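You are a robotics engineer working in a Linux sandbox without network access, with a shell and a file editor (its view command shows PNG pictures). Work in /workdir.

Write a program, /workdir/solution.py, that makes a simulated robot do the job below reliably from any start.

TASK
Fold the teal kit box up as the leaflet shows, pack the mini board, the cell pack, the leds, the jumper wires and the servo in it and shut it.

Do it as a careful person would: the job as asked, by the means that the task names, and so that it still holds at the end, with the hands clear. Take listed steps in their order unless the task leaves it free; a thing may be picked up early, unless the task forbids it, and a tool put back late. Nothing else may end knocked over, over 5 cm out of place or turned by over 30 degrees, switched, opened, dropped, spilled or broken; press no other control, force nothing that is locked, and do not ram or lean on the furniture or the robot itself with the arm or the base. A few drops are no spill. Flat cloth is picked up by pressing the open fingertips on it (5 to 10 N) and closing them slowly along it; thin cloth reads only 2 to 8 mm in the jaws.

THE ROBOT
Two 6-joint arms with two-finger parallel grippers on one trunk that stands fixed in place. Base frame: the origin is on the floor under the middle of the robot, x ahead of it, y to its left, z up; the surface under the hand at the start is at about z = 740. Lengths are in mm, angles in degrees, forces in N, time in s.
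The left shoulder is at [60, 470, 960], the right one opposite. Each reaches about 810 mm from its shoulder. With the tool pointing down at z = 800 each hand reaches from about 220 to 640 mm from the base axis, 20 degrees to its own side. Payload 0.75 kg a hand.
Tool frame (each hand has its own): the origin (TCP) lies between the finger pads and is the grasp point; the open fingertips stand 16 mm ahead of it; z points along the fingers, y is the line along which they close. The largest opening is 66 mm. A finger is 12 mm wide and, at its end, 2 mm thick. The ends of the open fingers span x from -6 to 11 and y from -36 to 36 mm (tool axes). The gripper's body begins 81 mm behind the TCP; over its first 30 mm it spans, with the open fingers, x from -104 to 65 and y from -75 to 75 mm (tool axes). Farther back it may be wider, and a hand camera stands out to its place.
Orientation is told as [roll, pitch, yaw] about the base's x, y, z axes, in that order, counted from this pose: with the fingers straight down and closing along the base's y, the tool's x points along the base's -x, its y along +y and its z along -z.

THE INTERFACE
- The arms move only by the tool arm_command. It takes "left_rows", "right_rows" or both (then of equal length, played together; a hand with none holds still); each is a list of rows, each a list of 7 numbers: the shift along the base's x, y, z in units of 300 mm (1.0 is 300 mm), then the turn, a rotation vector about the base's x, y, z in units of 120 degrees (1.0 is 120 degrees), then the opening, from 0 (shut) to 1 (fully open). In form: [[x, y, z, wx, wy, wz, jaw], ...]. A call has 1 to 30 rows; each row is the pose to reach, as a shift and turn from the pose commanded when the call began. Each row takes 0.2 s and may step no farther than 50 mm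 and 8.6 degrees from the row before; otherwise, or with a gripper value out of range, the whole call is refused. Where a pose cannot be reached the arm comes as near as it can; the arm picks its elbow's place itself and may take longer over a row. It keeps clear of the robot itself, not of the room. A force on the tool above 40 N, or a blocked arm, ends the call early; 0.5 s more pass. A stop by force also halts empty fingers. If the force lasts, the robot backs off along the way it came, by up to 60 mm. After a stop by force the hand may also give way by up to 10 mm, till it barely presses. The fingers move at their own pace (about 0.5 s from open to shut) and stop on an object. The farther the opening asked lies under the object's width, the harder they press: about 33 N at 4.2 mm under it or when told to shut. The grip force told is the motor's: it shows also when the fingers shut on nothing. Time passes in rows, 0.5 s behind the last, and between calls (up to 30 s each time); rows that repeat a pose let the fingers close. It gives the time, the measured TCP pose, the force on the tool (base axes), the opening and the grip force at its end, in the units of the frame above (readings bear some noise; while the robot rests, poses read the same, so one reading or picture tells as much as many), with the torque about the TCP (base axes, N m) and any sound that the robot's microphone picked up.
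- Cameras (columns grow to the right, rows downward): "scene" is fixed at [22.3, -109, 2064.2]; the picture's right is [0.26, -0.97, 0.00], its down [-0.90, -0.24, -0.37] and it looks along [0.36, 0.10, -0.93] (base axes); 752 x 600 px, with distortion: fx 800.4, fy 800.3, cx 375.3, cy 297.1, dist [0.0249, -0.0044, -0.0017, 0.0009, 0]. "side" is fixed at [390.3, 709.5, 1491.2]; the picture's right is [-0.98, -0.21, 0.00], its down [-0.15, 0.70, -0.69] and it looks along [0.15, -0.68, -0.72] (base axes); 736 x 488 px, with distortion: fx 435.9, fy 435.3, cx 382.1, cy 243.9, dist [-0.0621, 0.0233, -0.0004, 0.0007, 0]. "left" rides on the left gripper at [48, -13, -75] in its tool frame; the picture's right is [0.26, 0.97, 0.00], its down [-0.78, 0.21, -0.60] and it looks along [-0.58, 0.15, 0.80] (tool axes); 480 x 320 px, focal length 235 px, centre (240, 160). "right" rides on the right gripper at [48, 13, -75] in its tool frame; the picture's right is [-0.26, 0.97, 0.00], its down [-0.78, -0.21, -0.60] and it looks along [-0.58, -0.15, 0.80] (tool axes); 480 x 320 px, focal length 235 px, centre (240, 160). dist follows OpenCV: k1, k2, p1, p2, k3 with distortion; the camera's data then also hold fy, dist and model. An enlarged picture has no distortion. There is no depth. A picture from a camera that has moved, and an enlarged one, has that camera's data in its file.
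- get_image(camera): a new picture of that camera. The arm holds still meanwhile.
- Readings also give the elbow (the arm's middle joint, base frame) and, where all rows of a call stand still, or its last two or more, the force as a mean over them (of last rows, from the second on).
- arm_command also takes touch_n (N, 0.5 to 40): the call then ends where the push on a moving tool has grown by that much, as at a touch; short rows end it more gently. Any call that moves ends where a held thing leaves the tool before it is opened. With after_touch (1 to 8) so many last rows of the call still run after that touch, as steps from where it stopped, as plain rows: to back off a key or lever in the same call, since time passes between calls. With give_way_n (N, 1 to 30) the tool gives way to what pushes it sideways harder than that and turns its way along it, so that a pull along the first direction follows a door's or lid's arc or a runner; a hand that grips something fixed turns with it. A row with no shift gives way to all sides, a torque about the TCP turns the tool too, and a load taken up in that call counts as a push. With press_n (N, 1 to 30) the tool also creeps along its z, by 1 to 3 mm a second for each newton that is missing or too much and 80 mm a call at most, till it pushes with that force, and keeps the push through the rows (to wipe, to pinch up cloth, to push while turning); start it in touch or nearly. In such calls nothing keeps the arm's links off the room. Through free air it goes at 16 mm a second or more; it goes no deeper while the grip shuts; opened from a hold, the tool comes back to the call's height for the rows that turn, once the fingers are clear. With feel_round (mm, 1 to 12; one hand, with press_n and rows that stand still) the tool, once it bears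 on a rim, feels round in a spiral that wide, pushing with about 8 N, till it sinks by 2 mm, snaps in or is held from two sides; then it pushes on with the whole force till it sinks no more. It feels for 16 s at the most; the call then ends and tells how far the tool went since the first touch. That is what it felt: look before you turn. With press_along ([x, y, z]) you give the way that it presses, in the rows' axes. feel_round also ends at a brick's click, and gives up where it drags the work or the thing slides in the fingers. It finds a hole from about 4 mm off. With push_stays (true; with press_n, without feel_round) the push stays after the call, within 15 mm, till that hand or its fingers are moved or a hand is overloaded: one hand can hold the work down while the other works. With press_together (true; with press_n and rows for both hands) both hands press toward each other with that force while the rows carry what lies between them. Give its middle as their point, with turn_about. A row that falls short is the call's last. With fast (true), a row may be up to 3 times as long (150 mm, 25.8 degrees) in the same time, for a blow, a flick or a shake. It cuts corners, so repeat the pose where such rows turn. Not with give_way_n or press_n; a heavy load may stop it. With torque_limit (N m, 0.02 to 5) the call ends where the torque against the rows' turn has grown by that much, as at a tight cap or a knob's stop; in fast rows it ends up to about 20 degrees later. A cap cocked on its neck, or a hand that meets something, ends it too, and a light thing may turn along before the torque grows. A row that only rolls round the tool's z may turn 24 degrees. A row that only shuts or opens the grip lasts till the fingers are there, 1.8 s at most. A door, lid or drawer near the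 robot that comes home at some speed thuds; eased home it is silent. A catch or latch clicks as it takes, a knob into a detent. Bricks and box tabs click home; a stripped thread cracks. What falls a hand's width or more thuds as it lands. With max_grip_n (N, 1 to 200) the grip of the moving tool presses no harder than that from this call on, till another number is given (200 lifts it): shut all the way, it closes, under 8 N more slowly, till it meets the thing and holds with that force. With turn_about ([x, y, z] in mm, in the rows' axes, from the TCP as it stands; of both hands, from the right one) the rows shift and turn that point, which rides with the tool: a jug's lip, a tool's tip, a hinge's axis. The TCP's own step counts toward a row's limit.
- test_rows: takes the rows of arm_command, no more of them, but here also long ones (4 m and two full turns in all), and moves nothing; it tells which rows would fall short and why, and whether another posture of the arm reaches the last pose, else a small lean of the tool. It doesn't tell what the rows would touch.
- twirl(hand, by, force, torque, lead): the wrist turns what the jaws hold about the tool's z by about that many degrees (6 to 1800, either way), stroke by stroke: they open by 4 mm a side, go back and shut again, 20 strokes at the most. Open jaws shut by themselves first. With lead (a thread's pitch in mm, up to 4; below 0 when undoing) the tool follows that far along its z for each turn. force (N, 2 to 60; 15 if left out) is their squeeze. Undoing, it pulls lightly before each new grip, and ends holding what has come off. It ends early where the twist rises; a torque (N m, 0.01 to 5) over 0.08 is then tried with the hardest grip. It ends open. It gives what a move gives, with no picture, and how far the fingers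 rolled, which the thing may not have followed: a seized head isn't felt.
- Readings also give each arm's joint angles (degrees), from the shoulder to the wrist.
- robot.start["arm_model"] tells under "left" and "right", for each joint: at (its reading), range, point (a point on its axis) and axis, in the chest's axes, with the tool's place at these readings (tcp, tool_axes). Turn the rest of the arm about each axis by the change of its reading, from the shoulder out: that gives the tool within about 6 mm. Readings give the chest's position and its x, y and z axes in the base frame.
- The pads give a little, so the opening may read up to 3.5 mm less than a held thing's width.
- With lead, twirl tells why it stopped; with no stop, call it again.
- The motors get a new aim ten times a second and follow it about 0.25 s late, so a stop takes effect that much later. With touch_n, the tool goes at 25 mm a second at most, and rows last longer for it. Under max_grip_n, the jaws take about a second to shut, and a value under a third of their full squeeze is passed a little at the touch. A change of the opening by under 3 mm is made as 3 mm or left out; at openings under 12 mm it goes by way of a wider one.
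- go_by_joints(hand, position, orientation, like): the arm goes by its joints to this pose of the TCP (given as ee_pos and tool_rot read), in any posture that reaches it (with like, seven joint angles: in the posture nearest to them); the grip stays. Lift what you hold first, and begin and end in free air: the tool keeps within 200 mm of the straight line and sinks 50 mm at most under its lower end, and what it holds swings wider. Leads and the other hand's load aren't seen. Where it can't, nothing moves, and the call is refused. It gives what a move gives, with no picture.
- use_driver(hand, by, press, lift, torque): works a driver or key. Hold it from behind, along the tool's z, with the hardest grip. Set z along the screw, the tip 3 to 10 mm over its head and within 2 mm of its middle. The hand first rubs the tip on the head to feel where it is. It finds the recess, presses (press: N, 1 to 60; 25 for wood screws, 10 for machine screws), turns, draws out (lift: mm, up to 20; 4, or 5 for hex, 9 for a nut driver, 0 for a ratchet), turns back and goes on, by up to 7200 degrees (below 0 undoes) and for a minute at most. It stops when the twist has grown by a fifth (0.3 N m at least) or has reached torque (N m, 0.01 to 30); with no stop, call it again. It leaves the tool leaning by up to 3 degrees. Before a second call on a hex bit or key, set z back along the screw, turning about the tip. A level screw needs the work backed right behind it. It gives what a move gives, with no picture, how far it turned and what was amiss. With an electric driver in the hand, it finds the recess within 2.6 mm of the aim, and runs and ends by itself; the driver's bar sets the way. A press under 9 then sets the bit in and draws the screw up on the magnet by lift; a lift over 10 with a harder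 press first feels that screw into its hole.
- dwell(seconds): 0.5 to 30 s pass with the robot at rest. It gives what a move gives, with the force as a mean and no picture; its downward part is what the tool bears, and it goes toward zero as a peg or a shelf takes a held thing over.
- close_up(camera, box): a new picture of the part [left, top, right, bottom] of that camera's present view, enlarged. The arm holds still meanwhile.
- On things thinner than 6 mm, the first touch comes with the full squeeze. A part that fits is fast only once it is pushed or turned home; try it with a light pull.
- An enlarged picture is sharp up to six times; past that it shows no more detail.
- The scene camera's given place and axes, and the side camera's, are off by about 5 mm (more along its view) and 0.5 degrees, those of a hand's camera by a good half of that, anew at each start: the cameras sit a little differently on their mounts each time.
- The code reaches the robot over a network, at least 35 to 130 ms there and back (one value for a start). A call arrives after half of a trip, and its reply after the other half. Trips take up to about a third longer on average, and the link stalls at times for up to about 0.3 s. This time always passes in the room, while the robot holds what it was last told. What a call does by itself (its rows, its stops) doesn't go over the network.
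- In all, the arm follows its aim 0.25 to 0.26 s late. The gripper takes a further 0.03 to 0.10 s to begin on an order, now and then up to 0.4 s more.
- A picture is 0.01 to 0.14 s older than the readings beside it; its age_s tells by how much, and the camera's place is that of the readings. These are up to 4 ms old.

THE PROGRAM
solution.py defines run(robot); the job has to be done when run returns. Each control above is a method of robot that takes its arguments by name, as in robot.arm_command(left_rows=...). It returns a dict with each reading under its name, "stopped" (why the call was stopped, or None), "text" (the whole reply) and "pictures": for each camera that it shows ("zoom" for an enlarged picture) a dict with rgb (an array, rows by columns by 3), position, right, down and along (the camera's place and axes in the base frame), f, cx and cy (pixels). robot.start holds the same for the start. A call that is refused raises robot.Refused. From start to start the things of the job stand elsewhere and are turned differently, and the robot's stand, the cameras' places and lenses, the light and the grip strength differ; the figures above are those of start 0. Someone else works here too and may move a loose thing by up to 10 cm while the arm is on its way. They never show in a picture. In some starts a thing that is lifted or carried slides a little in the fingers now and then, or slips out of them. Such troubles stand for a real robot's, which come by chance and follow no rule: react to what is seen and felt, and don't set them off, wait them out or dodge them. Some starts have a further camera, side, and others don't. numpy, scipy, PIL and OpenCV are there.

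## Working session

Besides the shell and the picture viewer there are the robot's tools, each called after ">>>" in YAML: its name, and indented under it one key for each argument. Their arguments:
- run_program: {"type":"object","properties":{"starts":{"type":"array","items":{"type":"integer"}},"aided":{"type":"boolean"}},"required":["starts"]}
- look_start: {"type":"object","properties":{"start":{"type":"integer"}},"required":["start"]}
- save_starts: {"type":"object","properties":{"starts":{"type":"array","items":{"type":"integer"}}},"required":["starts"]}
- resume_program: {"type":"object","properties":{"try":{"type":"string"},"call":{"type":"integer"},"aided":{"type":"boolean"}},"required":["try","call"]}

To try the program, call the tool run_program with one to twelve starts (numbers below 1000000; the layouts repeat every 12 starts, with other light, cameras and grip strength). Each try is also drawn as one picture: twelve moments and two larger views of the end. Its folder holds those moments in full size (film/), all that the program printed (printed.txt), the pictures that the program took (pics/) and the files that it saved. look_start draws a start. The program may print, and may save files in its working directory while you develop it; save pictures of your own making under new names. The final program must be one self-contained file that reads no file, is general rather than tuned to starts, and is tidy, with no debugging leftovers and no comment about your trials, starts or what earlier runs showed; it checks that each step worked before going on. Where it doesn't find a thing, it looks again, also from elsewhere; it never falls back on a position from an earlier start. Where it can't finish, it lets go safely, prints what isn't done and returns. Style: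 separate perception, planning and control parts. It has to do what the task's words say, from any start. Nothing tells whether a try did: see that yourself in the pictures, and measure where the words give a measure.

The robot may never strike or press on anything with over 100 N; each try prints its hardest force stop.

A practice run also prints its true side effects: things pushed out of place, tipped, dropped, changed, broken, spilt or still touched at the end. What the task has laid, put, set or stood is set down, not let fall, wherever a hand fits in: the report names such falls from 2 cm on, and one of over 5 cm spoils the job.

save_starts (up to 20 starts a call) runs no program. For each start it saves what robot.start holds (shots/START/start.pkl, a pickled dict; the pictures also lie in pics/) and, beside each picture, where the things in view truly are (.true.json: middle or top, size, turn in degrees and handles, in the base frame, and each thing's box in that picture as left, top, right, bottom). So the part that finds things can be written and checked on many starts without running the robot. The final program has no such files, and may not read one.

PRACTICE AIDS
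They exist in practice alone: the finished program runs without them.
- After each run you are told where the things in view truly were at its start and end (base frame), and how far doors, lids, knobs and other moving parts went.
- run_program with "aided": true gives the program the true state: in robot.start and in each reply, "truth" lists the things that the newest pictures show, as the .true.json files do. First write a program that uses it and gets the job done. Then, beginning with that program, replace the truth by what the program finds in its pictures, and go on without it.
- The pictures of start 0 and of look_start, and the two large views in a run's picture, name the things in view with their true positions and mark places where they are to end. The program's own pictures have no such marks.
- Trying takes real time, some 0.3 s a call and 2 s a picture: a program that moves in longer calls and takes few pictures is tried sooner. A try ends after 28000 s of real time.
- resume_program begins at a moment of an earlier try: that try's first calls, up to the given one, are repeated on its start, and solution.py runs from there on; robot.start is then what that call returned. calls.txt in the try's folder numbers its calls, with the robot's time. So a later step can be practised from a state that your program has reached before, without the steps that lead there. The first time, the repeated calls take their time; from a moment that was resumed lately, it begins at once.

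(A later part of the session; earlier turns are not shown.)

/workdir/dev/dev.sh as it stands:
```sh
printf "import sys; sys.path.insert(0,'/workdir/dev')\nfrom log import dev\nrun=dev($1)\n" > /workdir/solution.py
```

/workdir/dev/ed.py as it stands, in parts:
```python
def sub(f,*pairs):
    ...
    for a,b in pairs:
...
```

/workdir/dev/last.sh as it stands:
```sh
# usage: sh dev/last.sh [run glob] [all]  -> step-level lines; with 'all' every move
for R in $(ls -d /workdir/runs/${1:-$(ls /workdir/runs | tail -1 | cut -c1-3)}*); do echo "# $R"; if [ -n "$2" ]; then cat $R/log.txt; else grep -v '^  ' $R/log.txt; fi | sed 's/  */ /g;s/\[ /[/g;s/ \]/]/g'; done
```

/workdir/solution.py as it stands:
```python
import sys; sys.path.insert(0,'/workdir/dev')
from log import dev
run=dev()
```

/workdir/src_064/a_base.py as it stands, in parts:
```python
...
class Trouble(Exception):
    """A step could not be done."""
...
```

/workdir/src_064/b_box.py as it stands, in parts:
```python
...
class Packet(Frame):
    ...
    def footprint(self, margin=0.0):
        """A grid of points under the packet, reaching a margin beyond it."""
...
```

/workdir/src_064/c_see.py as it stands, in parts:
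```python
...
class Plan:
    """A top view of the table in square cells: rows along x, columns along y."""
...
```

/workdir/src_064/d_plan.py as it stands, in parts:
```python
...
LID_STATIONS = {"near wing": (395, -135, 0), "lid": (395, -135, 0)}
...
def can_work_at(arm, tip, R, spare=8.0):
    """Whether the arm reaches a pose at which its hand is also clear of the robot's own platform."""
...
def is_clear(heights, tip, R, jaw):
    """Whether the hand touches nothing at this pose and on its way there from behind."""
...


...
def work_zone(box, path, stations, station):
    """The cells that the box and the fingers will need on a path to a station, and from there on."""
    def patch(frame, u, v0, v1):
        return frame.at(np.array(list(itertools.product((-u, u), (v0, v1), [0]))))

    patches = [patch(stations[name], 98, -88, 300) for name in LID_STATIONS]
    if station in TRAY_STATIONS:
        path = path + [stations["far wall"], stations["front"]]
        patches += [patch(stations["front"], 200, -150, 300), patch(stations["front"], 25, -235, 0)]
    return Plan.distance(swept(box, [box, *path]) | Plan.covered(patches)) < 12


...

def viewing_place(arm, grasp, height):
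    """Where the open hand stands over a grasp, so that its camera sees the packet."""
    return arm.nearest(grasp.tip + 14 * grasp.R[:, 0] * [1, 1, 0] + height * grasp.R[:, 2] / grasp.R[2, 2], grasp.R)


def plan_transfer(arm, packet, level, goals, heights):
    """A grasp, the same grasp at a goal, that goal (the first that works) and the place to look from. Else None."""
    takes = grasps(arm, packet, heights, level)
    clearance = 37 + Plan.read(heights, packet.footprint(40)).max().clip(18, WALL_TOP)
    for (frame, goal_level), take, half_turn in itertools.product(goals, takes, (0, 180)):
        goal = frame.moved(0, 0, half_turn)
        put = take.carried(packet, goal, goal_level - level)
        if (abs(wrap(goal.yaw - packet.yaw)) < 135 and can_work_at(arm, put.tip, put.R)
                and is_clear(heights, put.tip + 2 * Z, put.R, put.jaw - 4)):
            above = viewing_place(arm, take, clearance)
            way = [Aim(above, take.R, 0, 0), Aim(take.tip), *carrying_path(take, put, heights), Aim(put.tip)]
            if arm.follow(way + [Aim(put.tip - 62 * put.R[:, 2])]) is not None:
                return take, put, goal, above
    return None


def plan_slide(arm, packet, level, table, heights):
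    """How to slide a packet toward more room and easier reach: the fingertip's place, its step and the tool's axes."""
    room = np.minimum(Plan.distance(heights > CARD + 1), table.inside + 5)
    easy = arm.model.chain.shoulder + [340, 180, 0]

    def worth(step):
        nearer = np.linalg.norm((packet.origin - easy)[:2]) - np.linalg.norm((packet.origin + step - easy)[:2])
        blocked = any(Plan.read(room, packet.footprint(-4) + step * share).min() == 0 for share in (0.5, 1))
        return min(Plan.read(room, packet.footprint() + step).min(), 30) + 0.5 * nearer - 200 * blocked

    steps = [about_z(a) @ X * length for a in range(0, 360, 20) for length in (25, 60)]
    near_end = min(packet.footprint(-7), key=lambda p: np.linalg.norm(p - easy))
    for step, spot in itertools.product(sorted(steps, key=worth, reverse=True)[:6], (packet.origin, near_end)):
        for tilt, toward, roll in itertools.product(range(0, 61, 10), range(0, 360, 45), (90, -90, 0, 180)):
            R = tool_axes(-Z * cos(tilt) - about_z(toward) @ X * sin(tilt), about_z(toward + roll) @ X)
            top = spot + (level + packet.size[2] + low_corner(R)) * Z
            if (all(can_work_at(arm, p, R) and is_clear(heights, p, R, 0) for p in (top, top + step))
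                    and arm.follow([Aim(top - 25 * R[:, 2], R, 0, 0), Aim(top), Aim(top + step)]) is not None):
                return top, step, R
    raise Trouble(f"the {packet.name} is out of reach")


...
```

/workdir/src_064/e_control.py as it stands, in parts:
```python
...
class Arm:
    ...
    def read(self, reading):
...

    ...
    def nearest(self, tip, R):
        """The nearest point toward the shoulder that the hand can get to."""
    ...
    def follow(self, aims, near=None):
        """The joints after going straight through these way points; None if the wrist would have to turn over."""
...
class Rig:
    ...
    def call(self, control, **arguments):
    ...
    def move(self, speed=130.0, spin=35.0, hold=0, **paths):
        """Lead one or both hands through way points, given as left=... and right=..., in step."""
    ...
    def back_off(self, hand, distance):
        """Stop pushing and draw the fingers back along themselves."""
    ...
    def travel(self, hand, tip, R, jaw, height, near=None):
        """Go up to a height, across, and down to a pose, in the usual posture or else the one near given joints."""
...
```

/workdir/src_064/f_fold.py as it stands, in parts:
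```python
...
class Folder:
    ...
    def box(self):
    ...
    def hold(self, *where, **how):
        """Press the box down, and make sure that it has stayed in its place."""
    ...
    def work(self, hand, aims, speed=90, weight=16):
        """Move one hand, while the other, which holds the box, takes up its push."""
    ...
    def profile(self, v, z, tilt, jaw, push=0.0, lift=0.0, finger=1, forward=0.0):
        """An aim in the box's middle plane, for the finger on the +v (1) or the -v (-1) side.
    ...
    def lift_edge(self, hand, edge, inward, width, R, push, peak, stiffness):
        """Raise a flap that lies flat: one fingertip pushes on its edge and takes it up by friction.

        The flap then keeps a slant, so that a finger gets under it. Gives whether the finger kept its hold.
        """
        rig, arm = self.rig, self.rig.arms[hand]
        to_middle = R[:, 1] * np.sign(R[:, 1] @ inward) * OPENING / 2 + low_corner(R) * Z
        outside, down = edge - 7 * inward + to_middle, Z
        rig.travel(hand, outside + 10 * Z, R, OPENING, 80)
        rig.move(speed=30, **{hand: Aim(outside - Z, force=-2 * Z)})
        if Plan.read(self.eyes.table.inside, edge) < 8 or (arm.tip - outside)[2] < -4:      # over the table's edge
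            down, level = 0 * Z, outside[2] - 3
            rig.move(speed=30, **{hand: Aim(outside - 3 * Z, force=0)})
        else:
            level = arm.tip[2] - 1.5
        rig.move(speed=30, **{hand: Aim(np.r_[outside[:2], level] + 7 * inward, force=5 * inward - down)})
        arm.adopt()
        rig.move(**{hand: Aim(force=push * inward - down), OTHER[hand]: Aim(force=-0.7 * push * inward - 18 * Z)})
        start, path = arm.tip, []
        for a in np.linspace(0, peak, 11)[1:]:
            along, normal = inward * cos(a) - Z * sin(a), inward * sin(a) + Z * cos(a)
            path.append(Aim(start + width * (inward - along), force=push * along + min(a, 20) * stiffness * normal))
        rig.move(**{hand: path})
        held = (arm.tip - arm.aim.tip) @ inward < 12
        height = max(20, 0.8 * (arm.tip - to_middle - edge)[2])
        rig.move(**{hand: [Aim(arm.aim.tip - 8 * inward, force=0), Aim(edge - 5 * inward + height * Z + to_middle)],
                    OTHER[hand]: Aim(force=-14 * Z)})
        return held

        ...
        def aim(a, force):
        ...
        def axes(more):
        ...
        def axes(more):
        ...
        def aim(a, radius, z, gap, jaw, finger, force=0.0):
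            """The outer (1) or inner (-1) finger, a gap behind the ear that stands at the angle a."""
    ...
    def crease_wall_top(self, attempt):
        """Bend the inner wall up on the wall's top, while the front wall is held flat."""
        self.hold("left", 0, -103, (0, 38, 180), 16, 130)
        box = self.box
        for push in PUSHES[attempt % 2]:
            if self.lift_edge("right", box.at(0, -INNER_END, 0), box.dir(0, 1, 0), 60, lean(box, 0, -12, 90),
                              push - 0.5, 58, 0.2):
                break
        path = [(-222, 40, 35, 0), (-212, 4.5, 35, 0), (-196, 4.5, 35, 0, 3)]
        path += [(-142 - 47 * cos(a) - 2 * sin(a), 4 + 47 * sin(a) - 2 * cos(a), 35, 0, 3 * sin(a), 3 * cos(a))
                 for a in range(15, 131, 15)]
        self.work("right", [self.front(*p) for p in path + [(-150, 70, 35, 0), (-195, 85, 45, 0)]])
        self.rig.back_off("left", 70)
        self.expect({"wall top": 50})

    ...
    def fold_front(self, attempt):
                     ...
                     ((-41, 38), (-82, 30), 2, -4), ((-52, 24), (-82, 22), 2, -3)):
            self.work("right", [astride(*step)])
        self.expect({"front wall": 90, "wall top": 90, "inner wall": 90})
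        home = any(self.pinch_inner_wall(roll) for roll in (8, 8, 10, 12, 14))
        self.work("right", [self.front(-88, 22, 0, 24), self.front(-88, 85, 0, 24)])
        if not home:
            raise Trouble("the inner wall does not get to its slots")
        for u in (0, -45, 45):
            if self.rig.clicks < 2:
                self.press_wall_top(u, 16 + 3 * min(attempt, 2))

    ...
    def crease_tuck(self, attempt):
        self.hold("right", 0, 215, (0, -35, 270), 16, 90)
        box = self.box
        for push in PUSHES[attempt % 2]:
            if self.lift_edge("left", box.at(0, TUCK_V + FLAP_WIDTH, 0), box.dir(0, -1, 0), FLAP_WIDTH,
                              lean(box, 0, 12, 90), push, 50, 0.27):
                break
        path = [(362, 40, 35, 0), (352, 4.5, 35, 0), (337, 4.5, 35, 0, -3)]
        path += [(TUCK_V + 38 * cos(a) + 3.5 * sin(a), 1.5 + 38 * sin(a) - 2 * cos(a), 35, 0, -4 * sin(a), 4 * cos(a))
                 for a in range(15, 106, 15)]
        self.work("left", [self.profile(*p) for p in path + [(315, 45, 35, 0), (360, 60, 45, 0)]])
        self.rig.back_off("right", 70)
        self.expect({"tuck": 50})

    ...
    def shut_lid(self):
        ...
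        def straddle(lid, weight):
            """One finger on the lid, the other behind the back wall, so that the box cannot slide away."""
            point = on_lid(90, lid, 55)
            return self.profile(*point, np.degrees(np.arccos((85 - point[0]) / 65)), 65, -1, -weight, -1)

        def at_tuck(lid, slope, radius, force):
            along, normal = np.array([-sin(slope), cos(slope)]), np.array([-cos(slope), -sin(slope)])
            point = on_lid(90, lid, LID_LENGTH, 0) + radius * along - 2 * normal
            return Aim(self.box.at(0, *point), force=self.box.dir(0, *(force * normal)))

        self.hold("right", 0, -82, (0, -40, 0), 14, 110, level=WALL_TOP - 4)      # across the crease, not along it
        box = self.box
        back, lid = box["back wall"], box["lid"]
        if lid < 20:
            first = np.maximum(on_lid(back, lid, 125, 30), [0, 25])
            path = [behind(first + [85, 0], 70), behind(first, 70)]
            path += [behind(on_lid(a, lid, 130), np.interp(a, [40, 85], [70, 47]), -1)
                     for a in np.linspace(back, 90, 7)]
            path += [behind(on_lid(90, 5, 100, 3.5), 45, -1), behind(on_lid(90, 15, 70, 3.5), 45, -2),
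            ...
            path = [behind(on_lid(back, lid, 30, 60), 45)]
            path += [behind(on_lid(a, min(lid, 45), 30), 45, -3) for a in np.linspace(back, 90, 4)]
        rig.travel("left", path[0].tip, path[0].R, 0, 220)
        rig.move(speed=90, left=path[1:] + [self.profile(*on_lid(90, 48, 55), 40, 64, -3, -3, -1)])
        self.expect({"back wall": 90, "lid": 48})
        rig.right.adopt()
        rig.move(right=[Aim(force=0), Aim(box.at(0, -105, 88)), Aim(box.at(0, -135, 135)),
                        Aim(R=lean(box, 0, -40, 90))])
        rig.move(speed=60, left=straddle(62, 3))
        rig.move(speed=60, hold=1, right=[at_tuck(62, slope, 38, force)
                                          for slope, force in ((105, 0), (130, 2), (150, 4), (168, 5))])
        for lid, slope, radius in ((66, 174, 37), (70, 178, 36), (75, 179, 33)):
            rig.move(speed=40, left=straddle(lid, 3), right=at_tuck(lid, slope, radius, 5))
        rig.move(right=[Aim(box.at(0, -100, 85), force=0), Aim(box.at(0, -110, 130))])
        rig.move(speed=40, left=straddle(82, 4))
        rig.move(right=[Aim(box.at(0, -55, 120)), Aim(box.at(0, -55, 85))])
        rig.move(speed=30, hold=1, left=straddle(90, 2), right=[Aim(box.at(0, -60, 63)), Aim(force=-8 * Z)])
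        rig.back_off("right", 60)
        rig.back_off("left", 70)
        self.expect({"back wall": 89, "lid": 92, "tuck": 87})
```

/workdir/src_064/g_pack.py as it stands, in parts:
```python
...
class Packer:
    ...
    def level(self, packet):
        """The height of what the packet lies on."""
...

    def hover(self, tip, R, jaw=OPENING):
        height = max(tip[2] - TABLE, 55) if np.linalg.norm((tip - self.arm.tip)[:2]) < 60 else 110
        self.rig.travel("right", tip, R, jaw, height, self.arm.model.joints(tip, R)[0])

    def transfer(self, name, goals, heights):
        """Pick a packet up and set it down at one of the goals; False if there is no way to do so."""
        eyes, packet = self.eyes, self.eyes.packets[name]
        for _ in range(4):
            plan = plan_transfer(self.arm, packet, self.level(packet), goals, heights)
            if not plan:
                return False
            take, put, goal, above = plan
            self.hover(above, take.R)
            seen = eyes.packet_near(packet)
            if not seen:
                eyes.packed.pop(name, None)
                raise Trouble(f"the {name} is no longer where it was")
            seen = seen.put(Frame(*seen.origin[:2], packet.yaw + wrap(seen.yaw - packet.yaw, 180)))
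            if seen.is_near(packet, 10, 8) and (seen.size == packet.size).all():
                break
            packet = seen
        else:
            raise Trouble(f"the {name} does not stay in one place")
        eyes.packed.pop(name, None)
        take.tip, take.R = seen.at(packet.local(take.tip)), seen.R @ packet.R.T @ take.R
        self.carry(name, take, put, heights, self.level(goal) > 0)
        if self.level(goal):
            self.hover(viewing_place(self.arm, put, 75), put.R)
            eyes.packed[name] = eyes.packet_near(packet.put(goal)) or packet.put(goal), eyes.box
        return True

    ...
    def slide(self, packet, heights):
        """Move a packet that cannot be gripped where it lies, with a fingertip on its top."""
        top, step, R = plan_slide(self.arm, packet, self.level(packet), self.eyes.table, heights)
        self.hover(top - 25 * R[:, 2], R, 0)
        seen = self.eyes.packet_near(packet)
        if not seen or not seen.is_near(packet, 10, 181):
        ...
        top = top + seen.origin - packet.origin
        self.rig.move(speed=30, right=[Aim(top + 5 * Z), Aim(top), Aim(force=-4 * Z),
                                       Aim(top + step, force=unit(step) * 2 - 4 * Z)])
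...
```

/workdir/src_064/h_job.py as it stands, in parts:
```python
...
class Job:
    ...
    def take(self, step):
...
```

```bash
cd /workdir && cat > /tmp/e.py <<'E'
import sys;sys.path.insert(0,'/workdir/dev')
from ed import sub,between
F='/workdir/src/f_fold.py'
sub(F,("        held = (arm.tip - arm.aim.tip) @ inward < 12\n","        held = (arm.tip - arm.aim.tip) @ inward < 12 and (arm.tip - arm.aim.tip) @ along < 4.5\n"),
("                              push - 0.5, 58, 0.2):","                              push + 1, 58, 0.2):"),
("            if self.rig.clicks < 2:\n                self.press_wall_top","            if self.rig.clicks < 2 or u == 0:\n                self.press_wall_top"),
("""        rig.move(speed=60, left=straddle(62, 3))
        rig.move(speed=60, hold=1, right=[at_tuck(62, slope, 38, force)
                                          for slope, force in ((105, 0), (130, 2), (150, 4), (168, 5))])
        for lid, slope, radius in ((66, 174, 37), (70, 178, 36), (75, 179, 33)):
            rig.move(speed=40, left=straddle(lid, 3), right=at_tuck(lid, slope, radius, 5))
        rig.move(right=[Aim(box.at(0, -100, 85), force=0), Aim(box.at(0, -110, 130))])
        rig.move(speed=40, left=straddle(82, 4))
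""","""        if not any(tuck_in(push) for push in (6, 7.5, 9)):
            raise Trouble("the tuck does not go into the box")
"""),
("""        self.hold("right", 0, -82, (0, -40, 0), 14, 110""","""        def tuck_in(push):
            \"\"\"Bend the tuck under and lower the lid. Gives whether it sank, and did not land on the front wall.\"\"\"
            rig.move(speed=60, left=straddle(62, 3), right=Aim(box.at(0, -135, 135)))
            rig.move(speed=60, hold=1, right=[at_tuck(64, slope, 40, share * push)
                                              for slope, share in ((105, 0), (130, 0.4), (150, 0.8), (170, 1))])
            for lid, slope, radius in ((66, 176, 39), (70, 179, 37), (75, 179, 33)):
                rig.move(speed=40, left=straddle(lid, 3), right=at_tuck(lid, slope, radius, push))
            rig.move(right=[Aim(box.at(0, -100, 85), force=0), Aim(box.at(0, -110, 130))])
            rig.move(speed=40, left=straddle(82, 4))
            return rig.left.tip[2] < rig.left.aim.tip[2] + 4

        self.hold("right", 0, -82, (0, -40, 0), 14, 110"""))
P='/workdir/src/d_plan.py'
sub(P,("    patches = [patch(stations[name], 98, -88, 300) for name in LID_STATIONS]\n",
"    patches = [patch(stations[name], *size) for name in LID_STATIONS for size in ((98, -88, 300), (108, -98, 90))]\n"),
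('''def viewing_place(arm, grasp, height):
    """Where the open hand stands over a grasp, so that its camera sees the packet."""
    return arm.nearest(grasp.tip + 14 * grasp.R[:, 0] * [1, 1, 0] + height * grasp.R[:, 2] / grasp.R[2, 2], grasp.R)
''','''def viewing_place(arm, tip, R, height):
    """Where the open hand stands, this much higher than a pose at a packet, so that its camera sees the packet."""
    return arm.nearest(tip + 14 * R[:, 0] * [1, 1, 0] + height * R[:, 2] / R[2, 2], R)


def viewing_height(packet, heights):
    return 37 + Plan.read(heights, packet.footprint(40)).max().clip(18, WALL_TOP)
'''),
("    clearance = 37 + Plan.read(heights, packet.footprint(40)).max().clip(18, WALL_TOP)\n",""),
("above = viewing_place(arm, take, clearance)","above = viewing_place(arm, take.tip, take.R, viewing_height(packet, heights))"),
('''    """How to slide a packet toward more room and easier reach: the fingertip's place, its step and the tool's axes."""''',
'''    """How to slide a packet toward more room and easier reach.

    Gives the fingertip's place, its step, the tool's axes and the place to look from.
    """'''),
("""            if (all(can_work_at(arm, p, R) and is_clear(heights, p, R, 0) for p in (top, top + step))
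                    and arm.follow([Aim(top - 25 * R[:, 2], R, 0, 0), Aim(top), Aim(top + step)]) is not None):
                return top, step, R
""","""            if all(can_work_at(arm, p, R) and is_clear(heights, p, R, 0) for p in (top, top + step)):
                above = viewing_place(arm, top, R, viewing_height(packet, heights) - 10)
                if arm.follow([Aim(above, R, 0, 0), Aim(top - 25 * R[:, 2]), Aim(top), Aim(top + step)]) is not None:
                    return top, step, R, above
"""))
G='/workdir/src/g_pack.py'
sub(G,("viewing_place(self.arm, put, 75)","viewing_place(self.arm, put.tip, put.R, 75)"),
("""    def hover(self, tip, R, jaw=OPENING):""","    def hover(self, tip, R):"),
("""self.rig.travel("right", tip, R, jaw, height,""","""self.rig.travel("right", tip, R, OPENING, height,"""),
("""        top, step, R = plan_slide(self.arm, packet, self.level(packet), self.eyes.table, heights)
        self.hover(top - 25 * R[:, 2], R, 0)
""","""        top, step, R, above = plan_slide(self.arm, packet, self.level(packet), self.eyes.table, heights)
        self.hover(above, R)
"""),
("""        self.rig.move(speed=30, right=[Aim(top + 5 * Z),""","""        self.rig.move(hold=3, right=Aim(jaw=0))
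        self.rig.move(right=Aim(top - 25 * R[:, 2]))
        self.rig.move(speed=30, right=[Aim(top + 5 * Z),"""))
E
python3 /tmp/e.py; sh dev/dev.sh "'064_start300',618"
```

```text
Traceback (most recent call last):
  File "/tmp/e.py", line 4, in <module>
    sub(F,("        held = (arm.tip - arm.aim.tip) @ inward < 12\n","        held = (arm.tip - arm.aim.tip) @ inward < 12 and (arm.tip - arm.aim.tip) @ along < 4.5\n"),
    ~~~^^^^^^^^^^^^^^^^^^^^^^^^^^^^^^^^^^^^^^^^^^^^^^^^^^^^^^^^^^^^^^^^^^^^^^^^^^^^^^^^^^^^^^^^^^^^^^^^^^^^^^^^^^^^^^^^^^^^^^^^^^^^^^^^^^^^^^^^^^^^^^^^^^^^^^^^^^^^^^^^^
  File "/workdir/dev/ed.py", line 2, in sub
    f='/workdir/'+f;s=open(f).read()
                      ~~~~^^^
FileNotFoundError: [Errno 2] No such file or directory: '/workdir//workdir/src/f_fold.py'
```

>>> resume_program:
  try: "064_start300"
  call: 618
  aided: true

```text
start 300: the program ran to its end; ended at 985 s after 35 calls; force stops 0; side effects: kit board on the floor; kit wires on the floor; kit box flap is still touched; picture: runs/065_start300/film.png
truly, at the start (base frame, mm): teal kit box middle [443.0, 68.0, 741.0], turned 9.0 degrees; mini board middle [384.0, -216.0, 748.0], turned -107.0 degrees; teal kit box inside top [443.0, 70.0, 743.0], turned 9.0 degrees; cell pack middle [647.0, -316.0, 748.0], turned -90.0 degrees; leds middle [450.0, -325.0, 748.0], turned -126.0 degrees; jumper wires middle [676.0, -205.0, 748.0], turned 17.0 degrees; servo middle [485.0, -204.0, 749.0], turned 90.0 degrees; teal kit box left side middle [324.0, 50.0, 741.0], turned to 0.0 degrees (shut 90.0, open 0.0); teal kit box left back ear middle [308.0, 156.0, 741.0], turned to 0.0 degrees (shut 90.0, open 0.0); teal kit box left front ear middle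 [340.0, -56.0, 741.0], turned to -0.0 degrees (shut 90.0, open 0.0); teal kit box back wall middle [426.0, 178.0, 741.0], turned to -0.0 degrees (shut 90.0, open 0.0); teal kit box front wall middle [460.0, -41.0, 741.0], turned to -0.0 degrees (shut 90.0, open 0.0); teal kit box wall top middle [465.0, -73.0, 741.0], turned to -0.0 degrees (shut 90.0, open 0.0); teal kit box left lid wing middle [302.0, 269.0, 741.0], turned to 0.0 degrees (shut 90.0, open 0.0); teal kit box inner wall middle [470.0, -105.0, 741.0], turned to -0.0 degrees (shut 90.0, open 0.0); teal kit box right side middle [562.0, 87.0, 741.0], turned to -0.0 degrees (shut 90.0, open 0.0)
truly, at the end (base frame, mm): teal kit box middle [296.0, -505.0, 668.0], turned 0.0 degrees; mini board middle [-19.0, -899.0, 8.0], turned -126.0 degrees; teal kit box inside top [296.0, -506.0, 669.0], turned 0.0 degrees; cell pack middle [345.0, -519.0, 621.0], turned -108.0 degrees; leds middle [298.0, -520.0, 619.0], turned -108.0 degrees; jumper wires middle [320.0, -762.0, 8.0], turned -74.0 degrees; servo middle [258.0, -521.0, 618.0], turned 72.0 degrees; teal kit box lid flap middle [305.0, -531.0, 980.0], turned to 17.9 degrees (shut 90.0, open 0.0); teal kit box lid middle [302.0, -509.0, 882.0], turned to 8.4 degrees (shut 90.0, open 0.0); teal kit box left lid wing middle [214.0, -532.0, 885.0], turned to 88.4 degrees (shut 90.0, open 0.0); teal kit box right lid wing middle [389.0, -531.0, 880.0], turned to 89.1 degrees (shut 90.0, open 0.0); teal kit box back wall middle [299.0, -497.0, 778.0], turned to 5.6 degrees (shut 90.0, open 0.0); teal kit box left back ear middle [236.0, -527.0, 751.0], turned to 87.1 degrees (shut 90.0, open 0.0); teal kit box right back ear middle [361.0, -526.0, 748.0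], turned to 87.2 degrees (shut 90.0, open 0.0); green keycap middle [395.0, 542.0, 746.0], turned -88.0 degrees; purple keycap middle [395.0, 492.0, 746.0], turned -92.0 degrees
truly, parts that move: teal kit box left side turns from 90 (shut) to 0 (open) degrees: 0 at the start, 0 to 161.8 on the way, 89.1 at the end; teal kit box left back ear turns from 90 (shut) to 0 (open) degrees: 0 at the start, -78.9 to 169.3 on the way, 87.1 at the end; teal kit box left front ear turns from 90 (shut) to 0 (open) degrees: -0 at the start, -78.5 to 166 on the way, 89.6 at the end; teal kit box back wall turns from 90 (shut) to 0 (open) degrees: -0 at the start, -0.1 to 90.4 on the way, 5.6 at the end; teal kit box front wall turns from 90 (shut) to 0 (open) degrees: -0 at the start, -0 to 90.4 on the way, 89.5 at the end; teal kit box wall top turns from 90 (shut) to 0 (open) degrees: -0 at the start, -0.1 to 98 on the way, 88.6 at the end; teal kit box left lid wing turns from 90 (shut) to 0 (open) degrees: 0 at the start, 0 to 172 on the way, 88.4 at the end; teal kit box inner wall turns from 90 (shut) to 0 (open) degrees: -0 at the start, -0.9 to 109.6 on the way, 90.7 at the end
```

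```bash
cd /workdir && sh dev/last.sh "" all | cut -c1-170 | tail -26
```

```text
# /workdir/runs/065_start300
== 622 shut the lid (sim 931 real 3)
 623 press:24 R 0,-80,107 e 0,2,-3 F -4,-2,1 | box(406,-121,0 y1 t0) WT=89 FW=90 IW=90 ffe=90 nfe=90 FAR=89 NW=89 fbe=87 nbe=87 
 624 look [411. -127.] 0.9 q0.93 err [-0.4 0.1 0.5] 
 625 press:28 R -2,-81,70 e -2,1,-4 F 1,1,2 | 
 626 press:29 R -1,-81,61 e -1,1,-0 F 4,0,21 | 
 627 look [411.1 -127.] 0.9 q0.92 err [-0.3 0.1 0.5] 
 628 shut_lid:412 L 0,343,56 e 0,-0,-1 F -2,1,3 | TK=47 
 629 shut_lid:413 L -1,63,78 e -1,-4,1 F -3,5,3 | fbe=90 LID=52 BW=90 
 630 shut_lid:416 R 1,-136,136 e 1,-1,1 F -0,1,-1 | nbe=90 fwg=89 nwg=88 
 631 shut_lid:418 L -1,58,65 e -1,-1,-2 F -5,6,4 | LID=68 
 632 shut_lid:419 R 0,-67,93 e 0,-4,-2 F -5,-10,4 | box(408,-120,0 y2 t0) TK=81 LID=76 BW=86 
 633 shut_lid:422 L 3,63,63 e 3,4,-1 F -7,13,7 R 2,-66,92 e 2,-2,7 F -5,-12,19 | 
 634 shut_lid:422 L 4,62,64 e 4,4,2 F -9,17,11 R 6,-70,84 e 6,-5,8 F -4,-12,17 | box(410,-118,0 y1 t0) 
 635 shut_lid:422 L 5,62,65 e 5,5,6 F -8,18,13 R 7,-70,83 e 7,-1,17 F -7,-15,29 | 
 636 shut_lid:423 R 0,-111,128 e 0,-1,-2 F -0,0,-3 | TK=48 LID=83 BW=90 
 637 shut_lid:424 L 2,58,55 e 2,2,0 F -5,10,6 | TK=36 LID=86 
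 638 shut_lid:425 R -1,-55,83 e -1,-0,-2 F 2,0,3 | 
 639 shut_lid:426 L 3,55,53 e 3,-1,5 F -5,9,6 | box(410,-120,0 y1 t0) TK=-5 LID=89 
 640 shut_lid:427 R 1,-99,108 e 1,-1,-2 F 5,2,-2 | TK=3 
 641 shut_lid:428 L 3,87,112 e 0,1,-4 F 5,-8,-2 | TK=12 LID=77 BW=86 
 642 take:100 L 4,87,167 e 2,1,-3 F 1,-0,-4 | 
 644 take:100 R -1,-99,167 e -0,-1,-3 F -0,1,-3 | box(411,-152,0 y1 t0) LID=60 
ERR Trouble('the box does not look as it should') look:453 < look:50 < take:101 < take:74 < work:87 < go:94
```

```bash
cd /workdir && sed -i "s#'/workdir/src/#'src/#" /tmp/e.py && cat >> /tmp/e.py <<'E'
sub(F,("""        if not any(tuck_in(push) for push in (6, 7.5, 9)):
            raise Trouble("the tuck does not go into the box")
        rig.move(right=[Aim(box.at(0, -55, 120)), Aim(box.at(0, -55, 85))])
        rig.move(speed=30, hold=1, left=straddle(90, 2), right=[Aim(box.at(0, -60, 63)), Aim(force=-8 * Z)])
        rig.back_off("right", 60)
        rig.back_off("left", 70)
""","""        try:
            if not any(tuck_in(push) for push in (6, 7.5, 9)):
                raise Trouble("the tuck does not go into the box")
            rig.move(right=[Aim(box.at(0, -55, 120)), Aim(box.at(0, -55, 85))])
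            rig.move(speed=30, hold=1, left=straddle(90, 2), right=[Aim(box.at(0, -60, 63)), Aim(force=-8 * Z)])
        finally:        # a lid that springs open must not catch on the right hand
            rig.back_off("right", 40)
            rig.move(right=Aim(box.at(0, -165, 125)))
            rig.back_off("left", 70)
"""))
E
python3 /tmp/e.py && sh dev/dev.sh "'064_start300',618"
```

```text
(no output)
```

>>> resume_program:
  try: "064_start300"
  call: 618
  aided: true

```text
start 300: the program ran to its end; ended at 978 s after 29 calls; force stops 0; side effects: none; picture: runs/066_start300/film.png
truly, at the start (base frame, mm): teal kit box middle [443.0, 68.0, 741.0], turned 9.0 degrees; mini board middle [384.0, -216.0, 748.0], turned -107.0 degrees; teal kit box inside top [443.0, 70.0, 743.0], turned 9.0 degrees; cell pack middle [647.0, -316.0, 748.0], turned -90.0 degrees; leds middle [450.0, -325.0, 748.0], turned -126.0 degrees; jumper wires middle [676.0, -205.0, 748.0], turned 17.0 degrees; servo middle [485.0, -204.0, 749.0], turned 90.0 degrees; teal kit box left side middle [324.0, 50.0, 741.0], turned to 0.0 degrees (shut 90.0, open 0.0); teal kit box left back ear middle [308.0, 156.0, 741.0], turned to 0.0 degrees (shut 90.0, open 0.0); teal kit box left front ear middle [340.0, -56.0, 741.0], turned to -0.0 degrees (shut 90.0, open 0.0); teal kit box back wall middle [426.0, 178.0, 741.0], turned to -0.0 degrees (shut 90.0, open 0.0); teal kit box front wall middle [460.0, -41.0, 741.0], turned to -0.0 degrees (shut 90.0, open 0.0); teal kit box wall top middle [465.0, -73.0, 741.0], turned to -0.0 degrees (shut 90.0, open 0.0); teal kit box left lid wing middle [302.0, 269.0, 741.0], turned to 0.0 degrees (shut 90.0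, open 0.0); teal kit box inner wall middle [470.0, -105.0, 741.0], turned to -0.0 degrees (shut 90.0, open 0.0); teal kit box right side middle [562.0, 87.0, 741.0], turned to -0.0 degrees (shut 90.0, open 0.0)
truly, at the end (base frame, mm): teal kit box middle [408.0, -120.0, 741.0], turned 1.0 degrees; mini board middle [369.0, -88.0, 751.0], turned 91.0 degrees; teal kit box inside top [408.0, -118.0, 743.0], turned 1.0 degrees; cell pack middle [454.0, -150.0, 751.0], turned -91.0 degrees; leds middle [407.0, -158.0, 751.0], turned -90.0 degrees; jumper wires middle [422.0, -92.0, 751.0], turned 90.0 degrees; servo middle [365.0, -156.0, 752.0], turned 91.0 degrees; green keycap middle [395.0, 542.0, 746.0], turned -88.0 degrees; purple keycap middle [395.0, 492.0, 746.0], turned -92.0 degrees; white keycap middle [447.0, 543.0, 746.0], turned -96.0 degrees; orange keycap middle [395.0, 443.0, 746.0], turned -87.0 degrees; blue keycap middle [447.0, 493.0, 746.0], turned -94.0 degrees; red keycap middle [447.0, 443.0, 746.0], turned -90.0 degrees; pink keycap middle [499.0, 542.0, 746.0], turned -89.0 degrees; yellow keycap middle [499.0, 493.0, 746.0], turned -83.0 degrees; keypad case middle [495.0, 663.0, 757.0], turned -90.0 degrees
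truly, parts that move: teal kit box left side turns from 90 (shut) to 0 (open) degrees: 0 at the start, 0 to 89.7 on the way, 89.7 at the end; teal kit box left back ear turns from 90 (shut) to 0 (open) degrees: 0 at the start, 0 to 92.1 on the way, 89.6 at the end; teal kit box left front ear turns from 90 (shut) to 0 (open) degrees: -0 at the start, -0 to 89.6 on the way, 89.6 at the end; teal kit box back wall turns from 90 (shut) to 0 (open) degrees: -0 at the start, -0 to 90.4 on the way, 87.9 at the end; teal kit box front wall turns from 90 (shut) to 0 (open) degrees: -0 at the start, -0 to 89.7 on the way, 89.5 at the end; teal kit box wall top turns from 90 (shut) to 0 (open) degrees: -0 at the start, -0 to 88.8 on the way, 88.3 at the end; teal kit box left lid wing turns from 90 (shut) to 0 (open) degrees: 0 at the start, 0 to 88.4 on the way, 88.4 at the end; teal kit box inner wall turns from 90 (shut) to 0 (open) degrees: -0 at the start, -0 to 91.1 on the way, 91 at the end
```

```bash
cd /workdir && sh dev/last.sh "" all | cut -c1-170 | tail -26
```

```text
# /workdir/runs/066_start300
== 622 shut the lid (sim 931 real 3)
 623 press:24 R -0,-80,107 e -0,2,-3 F -4,-2,1 | box(406,-121,0 y1 t0) WT=89 FW=90 IW=90 ffe=90 nfe=90 FAR=89 NW=89 fbe=87 nbe=87 
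 624 look [411. -127.] 0.9 q0.92 err [-0.4 0.1 0.5] 
 625 press:28 R -2,-82,70 e -2,0,-4 F 1,1,2 | 
 626 press:29 R -2,-82,61 e -2,0,-1 F 1,-1,21 | 
 627 look [411.1 -127.] 0.9 q0.92 err [-0.4 0.1 0.5] 
 628 shut_lid:423 L 1,343,57 e 1,-1,0 F -2,1,3 | TK=47 
 629 shut_lid:424 L -1,62,79 e -1,-5,2 F -3,3,5 | fbe=90 LID=52 BW=90 
 630 shut_lid:427 R -0,-136,134 e -0,-1,-1 F 2,1,-2 | nbe=90 fwg=89 nwg=88 
 631 tuck_in:401 L -2,58,66 e -2,-1,-1 F -5,5,4 R 0,-136,134 e 0,-1,-1 F 3,1,-1 | LID=67 
 632 tuck_in:402 R 6,-70,88 e 6,-5,1 F -5,-10,6 | TK=85 LID=75 BW=87 
 633 tuck_in:405 L 2,62,64 e 2,3,-1 F -6,12,8 R 7,-68,88 e 7,-5,5 F -6,-12,10 | 
 634 tuck_in:405 L 2,59,65 e 2,1,3 F -5,8,8 R 6,-69,75 e 6,-5,0 F 2,-5,2 | box(408,-119,0 y1 t0) TK=97 LID=72 BW=89 
 635 tuck_in:405 L 3,60,58 e 3,3,-2 F -4,9,5 R -1,-67,65 e -1,2,-1 F 0,-4,2 | TK=94 LID=85 BW=87 
 636 tuck_in:406 R 0,-111,127 e 0,-1,-3 F -1,1,-4 | 
 637 tuck_in:407 L 2,59,51 e 2,3,-3 F -4,7,5 | LID=92 
 638 shut_lid:432 R -2,-55,83 e -2,0,-2 F 1,0,2 | TK=87 
 639 shut_lid:433 L 3,57,49 e 3,1,1 F -5,9,6 | fbe=92 nbe=92 BW=90 
 640 shut_lid:435 R -4,-89,86 e -1,-1,-2 F 5,1,-3 | LID=93 
 641 shut_lid:436 R -2,-165,122 e -2,-0,-3 F 4,2,-3 | 
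 642 shut_lid:437 L 2,87,109 e -1,1,-4 F 5,-7,-2 | fbe=90 nbe=90 BW=88 
 643 take:100 L 3,87,165 e 1,1,-5 F 0,-1,-3 | TK=85 
 645 take:100 R 0,-166,167 e 0,-1,-3 F -1,-1,-3 | 
647 look [412.2 -126.2] 0.4 q0.85 err [-1.2 -0.1 0.1] BW=89 LID=91(94) TK=70(85)
DONE 647 sim 977 real 29 {'WT': 88, 'FW': 90, 'IW': 91, 'ffe': 90, 'nfe': 90, 'FAR': 90, 'NW': 90, 'fbe': 90, 'nbe': 90, 'TK': 85, 'LID': 94, 'BW': 88, 'fwg': 89, 'nwg': 
```

```bash
cd /workdir && cp src/f_fold.py /tmp/f_keep.py && cat > /tmp/e.py <<'E'
import sys;sys.path.insert(0,'/workdir/dev')
from ed import sub,between
F='src/f_fold.py'
sub(F,("""            rig.move(speed=60, hold=1, right=[at_tuck(64, slope, 40, share * push)
                                              for slope, share in ((105, 0), (130, 0.4), (150, 0.8), (170, 1))])
""","""            for slope, share in ((105, 0), (115,.1),(122,.25),(130, 0.4), (140,.6),(150, 0.8),(160,.9), (170, 1)):
                rig.move(speed=60, right=at_tuck(64, slope, 40, share * push))
                slope in (105,130,150,170) and self.rig.call("get_image", camera="right")
            raise Trouble("x")
"""))
E
python3 /tmp/e.py && sh dev/dev.sh "'064_start300',618,before='MOST_TRIES=1;globals().update(MOST_TRIES=1)'"
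```

```text
(no output)
```

>>> resume_program:
  try: "064_start300"
  call: 618
  aided: true

```text
start 300: the program ran to its end; ended at 974 s after 33 calls; force stops 0; side effects: none; picture: runs/067_start300/film.png
truly, at the start (base frame, mm): teal kit box middle [443.0, 68.0, 741.0], turned 9.0 degrees; mini board middle [384.0, -216.0, 748.0], turned -107.0 degrees; teal kit box inside top [443.0, 70.0, 743.0], turned 9.0 degrees; cell pack middle [647.0, -316.0, 748.0], turned -90.0 degrees; leds middle [450.0, -325.0, 748.0], turned -126.0 degrees; jumper wires middle [676.0, -205.0, 748.0], turned 17.0 degrees; servo middle [485.0, -204.0, 749.0], turned 90.0 degrees; teal kit box left side middle [324.0, 50.0, 741.0], turned to 0.0 degrees (shut 90.0, open 0.0); teal kit box left back ear middle [308.0, 156.0, 741.0], turned to 0.0 degrees (shut 90.0, open 0.0); teal kit box left front ear middle [340.0, -56.0, 741.0], turned to -0.0 degrees (shut 90.0, open 0.0); teal kit box back wall middle [426.0, 178.0, 741.0], turned to -0.0 degrees (shut 90.0, open 0.0); teal kit box front wall middle [460.0, -41.0, 741.0], turned to -0.0 degrees (shut 90.0, open 0.0); teal kit box wall top middle [465.0, -73.0, 741.0], turned to -0.0 degrees (shut 90.0, open 0.0); teal kit box left lid wing middle [302.0, 269.0, 741.0], turned to 0.0 degrees (shut 90.0, open 0.0); teal kit box inner wall middle [470.0, -105.0, 741.0], turned to -0.0 degrees (shut 90.0, open 0.0); teal kit box right side middle [562.0, 87.0, 741.0], turned to -0.0 degrees (shut 90.0, open 0.0)
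truly, at the end (base frame, mm): teal kit box middle [407.0, -120.0, 741.0], turned 2.0 degrees; mini board middle [369.0, -89.0, 751.0], turned 92.0 degrees; teal kit box inside top [407.0, -118.0, 743.0], turned 2.0 degrees; cell pack middle [455.0, -150.0, 751.0], turned -90.0 degrees; leds middle [408.0, -158.0, 751.0], turned -89.0 degrees; jumper wires middle [422.0, -92.0, 751.0], turned 91.0 degrees; servo middle [366.0, -157.0, 752.0], turned 92.0 degrees; green keycap middle [395.0, 542.0, 746.0], turned -88.0 degrees; purple keycap middle [395.0, 492.0, 746.0], turned -92.0 degrees; white keycap middle [447.0, 543.0, 746.0], turned -96.0 degrees; orange keycap middle [395.0, 443.0, 746.0], turned -87.0 degrees; blue keycap middle [447.0, 493.0, 746.0], turned -94.0 degrees; red keycap middle [447.0, 443.0, 746.0], turned -90.0 degrees; pink keycap middle [499.0, 542.0, 746.0], turned -89.0 degrees; yellow keycap middle [499.0, 493.0, 746.0], turned -83.0 degrees; keypad case middle [495.0, 663.0, 757.0], turned -90.0 degrees
truly, parts that move: teal kit box left side turns from 90 (shut) to 0 (open) degrees: 0 at the start, 0 to 89.1 on the way, 89.1 at the end; teal kit box left back ear turns from 90 (shut) to 0 (open) degrees: 0 at the start, 0 to 90 on the way, 87 at the end; teal kit box left front ear turns from 90 (shut) to 0 (open) degrees: -0 at the start, -0 to 89.6 on the way, 89.6 at the end; teal kit box back wall turns from 90 (shut) to 0 (open) degrees: -0 at the start, -0 to 90.4 on the way, 49 at the end; teal kit box front wall turns from 90 (shut) to 0 (open) degrees: -0 at the start, -0 to 89.5 on the way, 89.5 at the end; teal kit box wall top turns from 90 (shut) to 0 (open) degrees: -0 at the start, -0 to 88.8 on the way, 88.4 at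 the end; teal kit box left lid wing turns from 90 (shut) to 0 (open) degrees: 0 at the start, 0 to 88.4 on the way, 88.4 at the end; teal kit box inner wall turns from 90 (shut) to 0 (open) degrees: -0 at the start, -0 to 90.9 on the way, 90.9 at the end
shut the lid: x
```

```bash
cd /workdir && cp /tmp/f_keep.py src/f_fold.py; sh dev/last.sh "" all | cut -c1-170 | tail -22; cd runs/067*/pics; python3 /workdir/dev/mont.py 2 560 $(ls *right.png | tail -4)
```

```text
 627 look [411.1 -127.] 0.9 q0.92 err [-0.4 0.1 0.5] 
 628 shut_lid:425 L 0,343,56 e 0,-0,-0 F -2,1,3 | TK=47 
 629 shut_lid:426 L 1,62,79 e 1,-4,2 F -3,4,4 | fbe=90 LID=52 BW=90 
 630 shut_lid:429 R 1,-136,136 e 1,-1,1 F 0,-0,-1 | nbe=90 fwg=89 nwg=88 
 631 tuck_in:401 L -0,59,66 e -0,-0,-1 F -4,5,4 R 1,-136,136 e 1,-1,1 F 1,1,-1 | LID=67 
 632 tuck_in:403 R -0,-96,114 e -0,-1,-4 F -5,-1,1 | 
 634 tuck_in:403 R 2,-94,109 e 2,-1,-2 F -1,-2,1 | 
 635 tuck_in:403 R 0,-90,104 e 0,1,-3 F 1,1,2 | 
 636 tuck_in:403 R -1,-88,98 e -1,-0,-4 F -2,-2,2 | TK=50 LID=70 
 638 tuck_in:403 R -2,-83,93 e -2,0,-4 F -3,-3,3 | TK=58 LID=72 
 639 tuck_in:403 R -1,-77,89 e -1,0,-4 F -4,-5,3 | TK=72 BW=89 
 641 tuck_in:403 R -0,-72,87 e -0,-0,-3 F -4,-6,4 | TK=85 LID=74 
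 642 tuck_in:403 R 2,-69,87 e 2,-4,-0 F -7,-12,7 | LID=76 BW=86 
 644 shut_lid:437 R 2,-96,114 e -1,-1,-3 F 5,2,-4 | box(408,-120,0 y2 t0) TK=48 
 645 shut_lid:438 R -0,-166,121 e -0,-1,-4 F 6,0,-3 | 
 646 shut_lid:439 L 1,105,113 e 1,2,-4 F 5,-6,-2 | fbe=88 nbe=88 LID=50 BW=64 
!! shut the lid: x
 647 let_go:111 R -2,-211,171 e -1,-1,-4 F -0,1,-2 | 
 648 let_go:111 L 2,149,167 e -0,0,-3 F 5,-4,-1 | LID=43 BW=49 
651 look [411.9 -126.4] 1.2 q0.81 err [-0.5 -0.3 -0.2] BW=48 LID=44 TK=50(48)
== 651 shut the lid (sim 973 real 21)
ERR Trouble('could not shut the lid') take:93 < take:74 < work:87 < go:94
```

View /tmp/a.png

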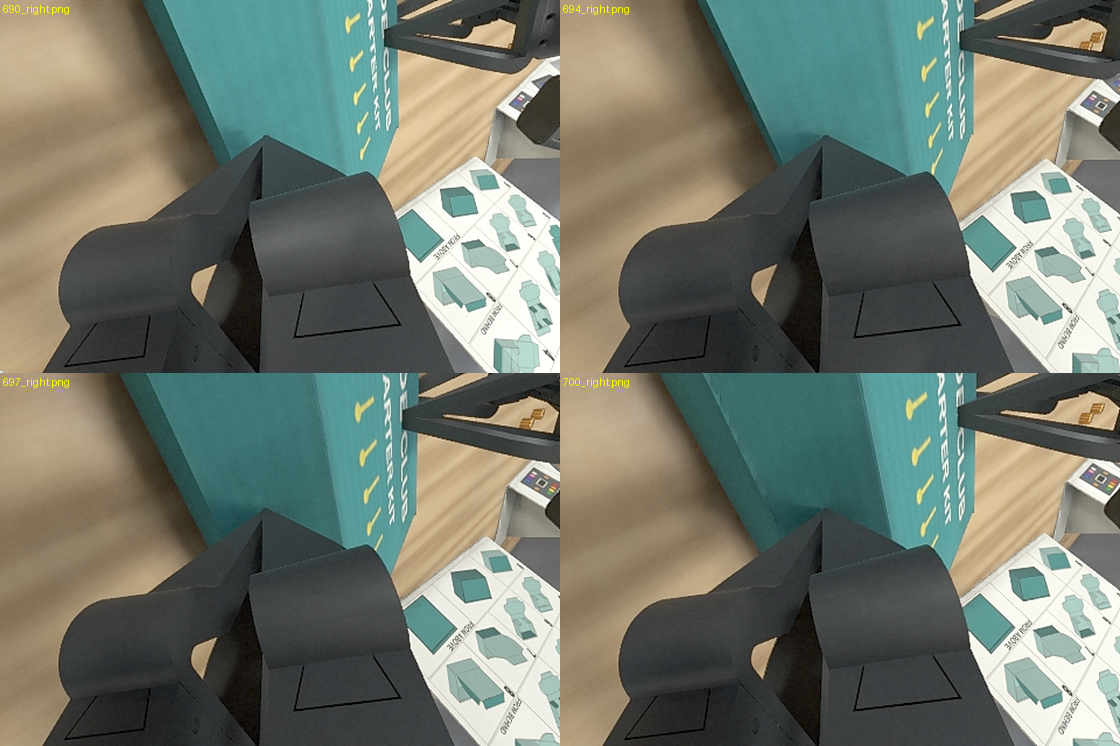

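```bash
cd /workdir && cat > /tmp/e.py <<'E'
import sys;sys.path.insert(0,'/workdir/dev')
from ed import sub,between
F='src/f_fold.py'
sub(F,("""                 for a in range(15, 106, 15)]
        self.work("left", [self.profile(*p) for p in path + [(315, 45, 35, 0), (360, 60, 45, 0)]])
""","""                 for a in range(15, 151, 15)]
        self.work("left", [self.profile(*p) for p in path + [(290, 48, 35, 0), (315, 52, 35, 0), (360, 60, 45, 0)]])
"""),("at_tuck(64, slope, 40, share * push)","at_tuck(63, slope, 39, share * push)"))
E
python3 /tmp/e.py && sh dev/dev.sh "'064_start300',468"
```

```text
(no output)
```

>>> resume_program:
  try: "064_start300"
  call: 468
  aided: true

```text
start 300: the program ran to its end; ended at 982 s after 172 calls; force stops 6, the hardest at 44 N; side effects: none; picture: runs/068_start300/film.png
truly, at the start (base frame, mm): teal kit box middle [443.0, 68.0, 741.0], turned 9.0 degrees; mini board middle [384.0, -216.0, 748.0], turned -107.0 degrees; teal kit box inside top [443.0, 70.0, 743.0], turned 9.0 degrees; cell pack middle [647.0, -316.0, 748.0], turned -90.0 degrees; leds middle [450.0, -325.0, 748.0], turned -126.0 degrees; jumper wires middle [676.0, -205.0, 748.0], turned 17.0 degrees; servo middle [485.0, -204.0, 749.0], turned 90.0 degrees; teal kit box left side middle [324.0, 50.0, 741.0], turned to 0.0 degrees (shut 90.0, open 0.0); teal kit box left back ear middle [308.0, 156.0, 741.0], turned to 0.0 degrees (shut 90.0, open 0.0); teal kit box left front ear middle [340.0, -56.0, 741.0], turned to -0.0 degrees (shut 90.0, open 0.0); teal kit box back wall middle [426.0, 178.0, 741.0], turned to -0.0 degrees (shut 90.0, open 0.0); teal kit box front wall middle [460.0, -41.0, 741.0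], turned to -0.0 degrees (shut 90.0, open 0.0); teal kit box wall top middle [465.0, -73.0, 741.0], turned to -0.0 degrees (shut 90.0, open 0.0); teal kit box left lid wing middle [302.0, 269.0, 741.0], turned to 0.0 degrees (shut 90.0, open 0.0); teal kit box inner wall middle [470.0, -105.0, 741.0], turned to -0.0 degrees (shut 90.0, open 0.0); teal kit box right side middle [562.0, 87.0, 741.0], turned to -0.0 degrees (shut 90.0, open 0.0)
truly, at the end (base frame, mm): teal kit box middle [402.0, -131.0, 741.0], turned 0.0 degrees; mini board middle [386.0, -265.0, 748.0], turned -179.0 degrees; teal kit box inside top [402.0, -129.0, 743.0], turned 0.0 degrees; cell pack middle [647.0, -316.0, 748.0], turned -90.0 degrees; leds middle [450.0, -325.0, 748.0], turned -126.0 degrees; jumper wires middle [676.0, -205.0, 748.0], turned 17.0 degrees; servo middle [507.0, -265.0, 749.0], turned 1.0 degrees; green keycap middle [395.0, 542.0, 746.0], turned -88.0 degrees; purple keycap middle [395.0, 492.0, 746.0], turned -92.0 degrees; white keycap middle [447.0, 543.0, 746.0], turned -96.0 degrees; orange keycap middle [395.0, 443.0, 746.0], turned -87.0 degrees; blue keycap middle [447.0, 493.0, 746.0], turned -94.0 degrees; red keycap middle [447.0, 443.0, 746.0], turned -90.0 degrees; pink keycap middle [499.0, 542.0, 746.0], turned -89.0 degrees; yellow keycap middle [499.0, 493.0, 746.0], turned -83.0 degrees; keypad case middle [495.0, 663.0, 757.0], turned -90.0 degrees
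truly, parts that move: teal kit box left side turns from 90 (shut) to 0 (open) degrees: 0 at the start, 0 to 161.8 on the way, 89.1 at the end; teal kit box left back ear turns from 90 (shut) to 0 (open) degrees: 0 at the start, -78.9 to 169.3 on the way, 86.6 at the end; teal kit box left front ear turns from 90 (shut) to 0 (open) degrees: -0 at the start, -78.5 to 166 on the way, 89.6 at the end; teal kit box back wall turns from 90 (shut) to 0 (open) degrees: -0 at the start, -0.1 to 0.3 on the way, -0 at the end; teal kit box front wall turns from 90 (shut) to 0 (open) degrees: -0 at the start, -0 to 90.4 on the way, 89.5 at the end; teal kit box wall top turns from 90 (shut) to 0 (open) degrees: -0 at the start, -0.1 to 98 on the way, 87 at the end; teal kit box left lid wing turns from 90 (shut) to 0 (open) degrees: 0 at the start, 0 to 172 on the way, 88.5 at the end; teal kit box inner wall turns from 90 (shut) to 0 (open) degrees: -0 at the start, -0.9 to 109.6 on the way, 92.2 at the end
fold the back wall: stopped in row 22 (left hand): the force on the tool passed its limit at 42 N (the readings are from after the stop); the commanded pose is now the measured one
fold the back wall: stopped in row 22 (left hand): the force on the tool passed its limit at 40 N (the readings are from after the stop); the commanded pose is now the measured one
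fold the back wall: stopped in row 22 (left hand): the force on the tool passed its limit at 44 N (the readings are from after the stop); the commanded pose is now the measured one
fold the back wall: stopped in row 22 (left hand): the force on the tool passed its limit at 41 N (the readings are from after the stop); the commanded pose is now the measured one
fold the back wall: stopped in row 22 (left hand): the force on the tool passed its limit at 41 N (the readings are from after the stop); the commanded pose is now the measured one
fold the back wall: stopped in row 22 (left hand): the force on the tool passed its limit at 41 N (the readings are from after the stop); the commanded pose is now the measured one
```

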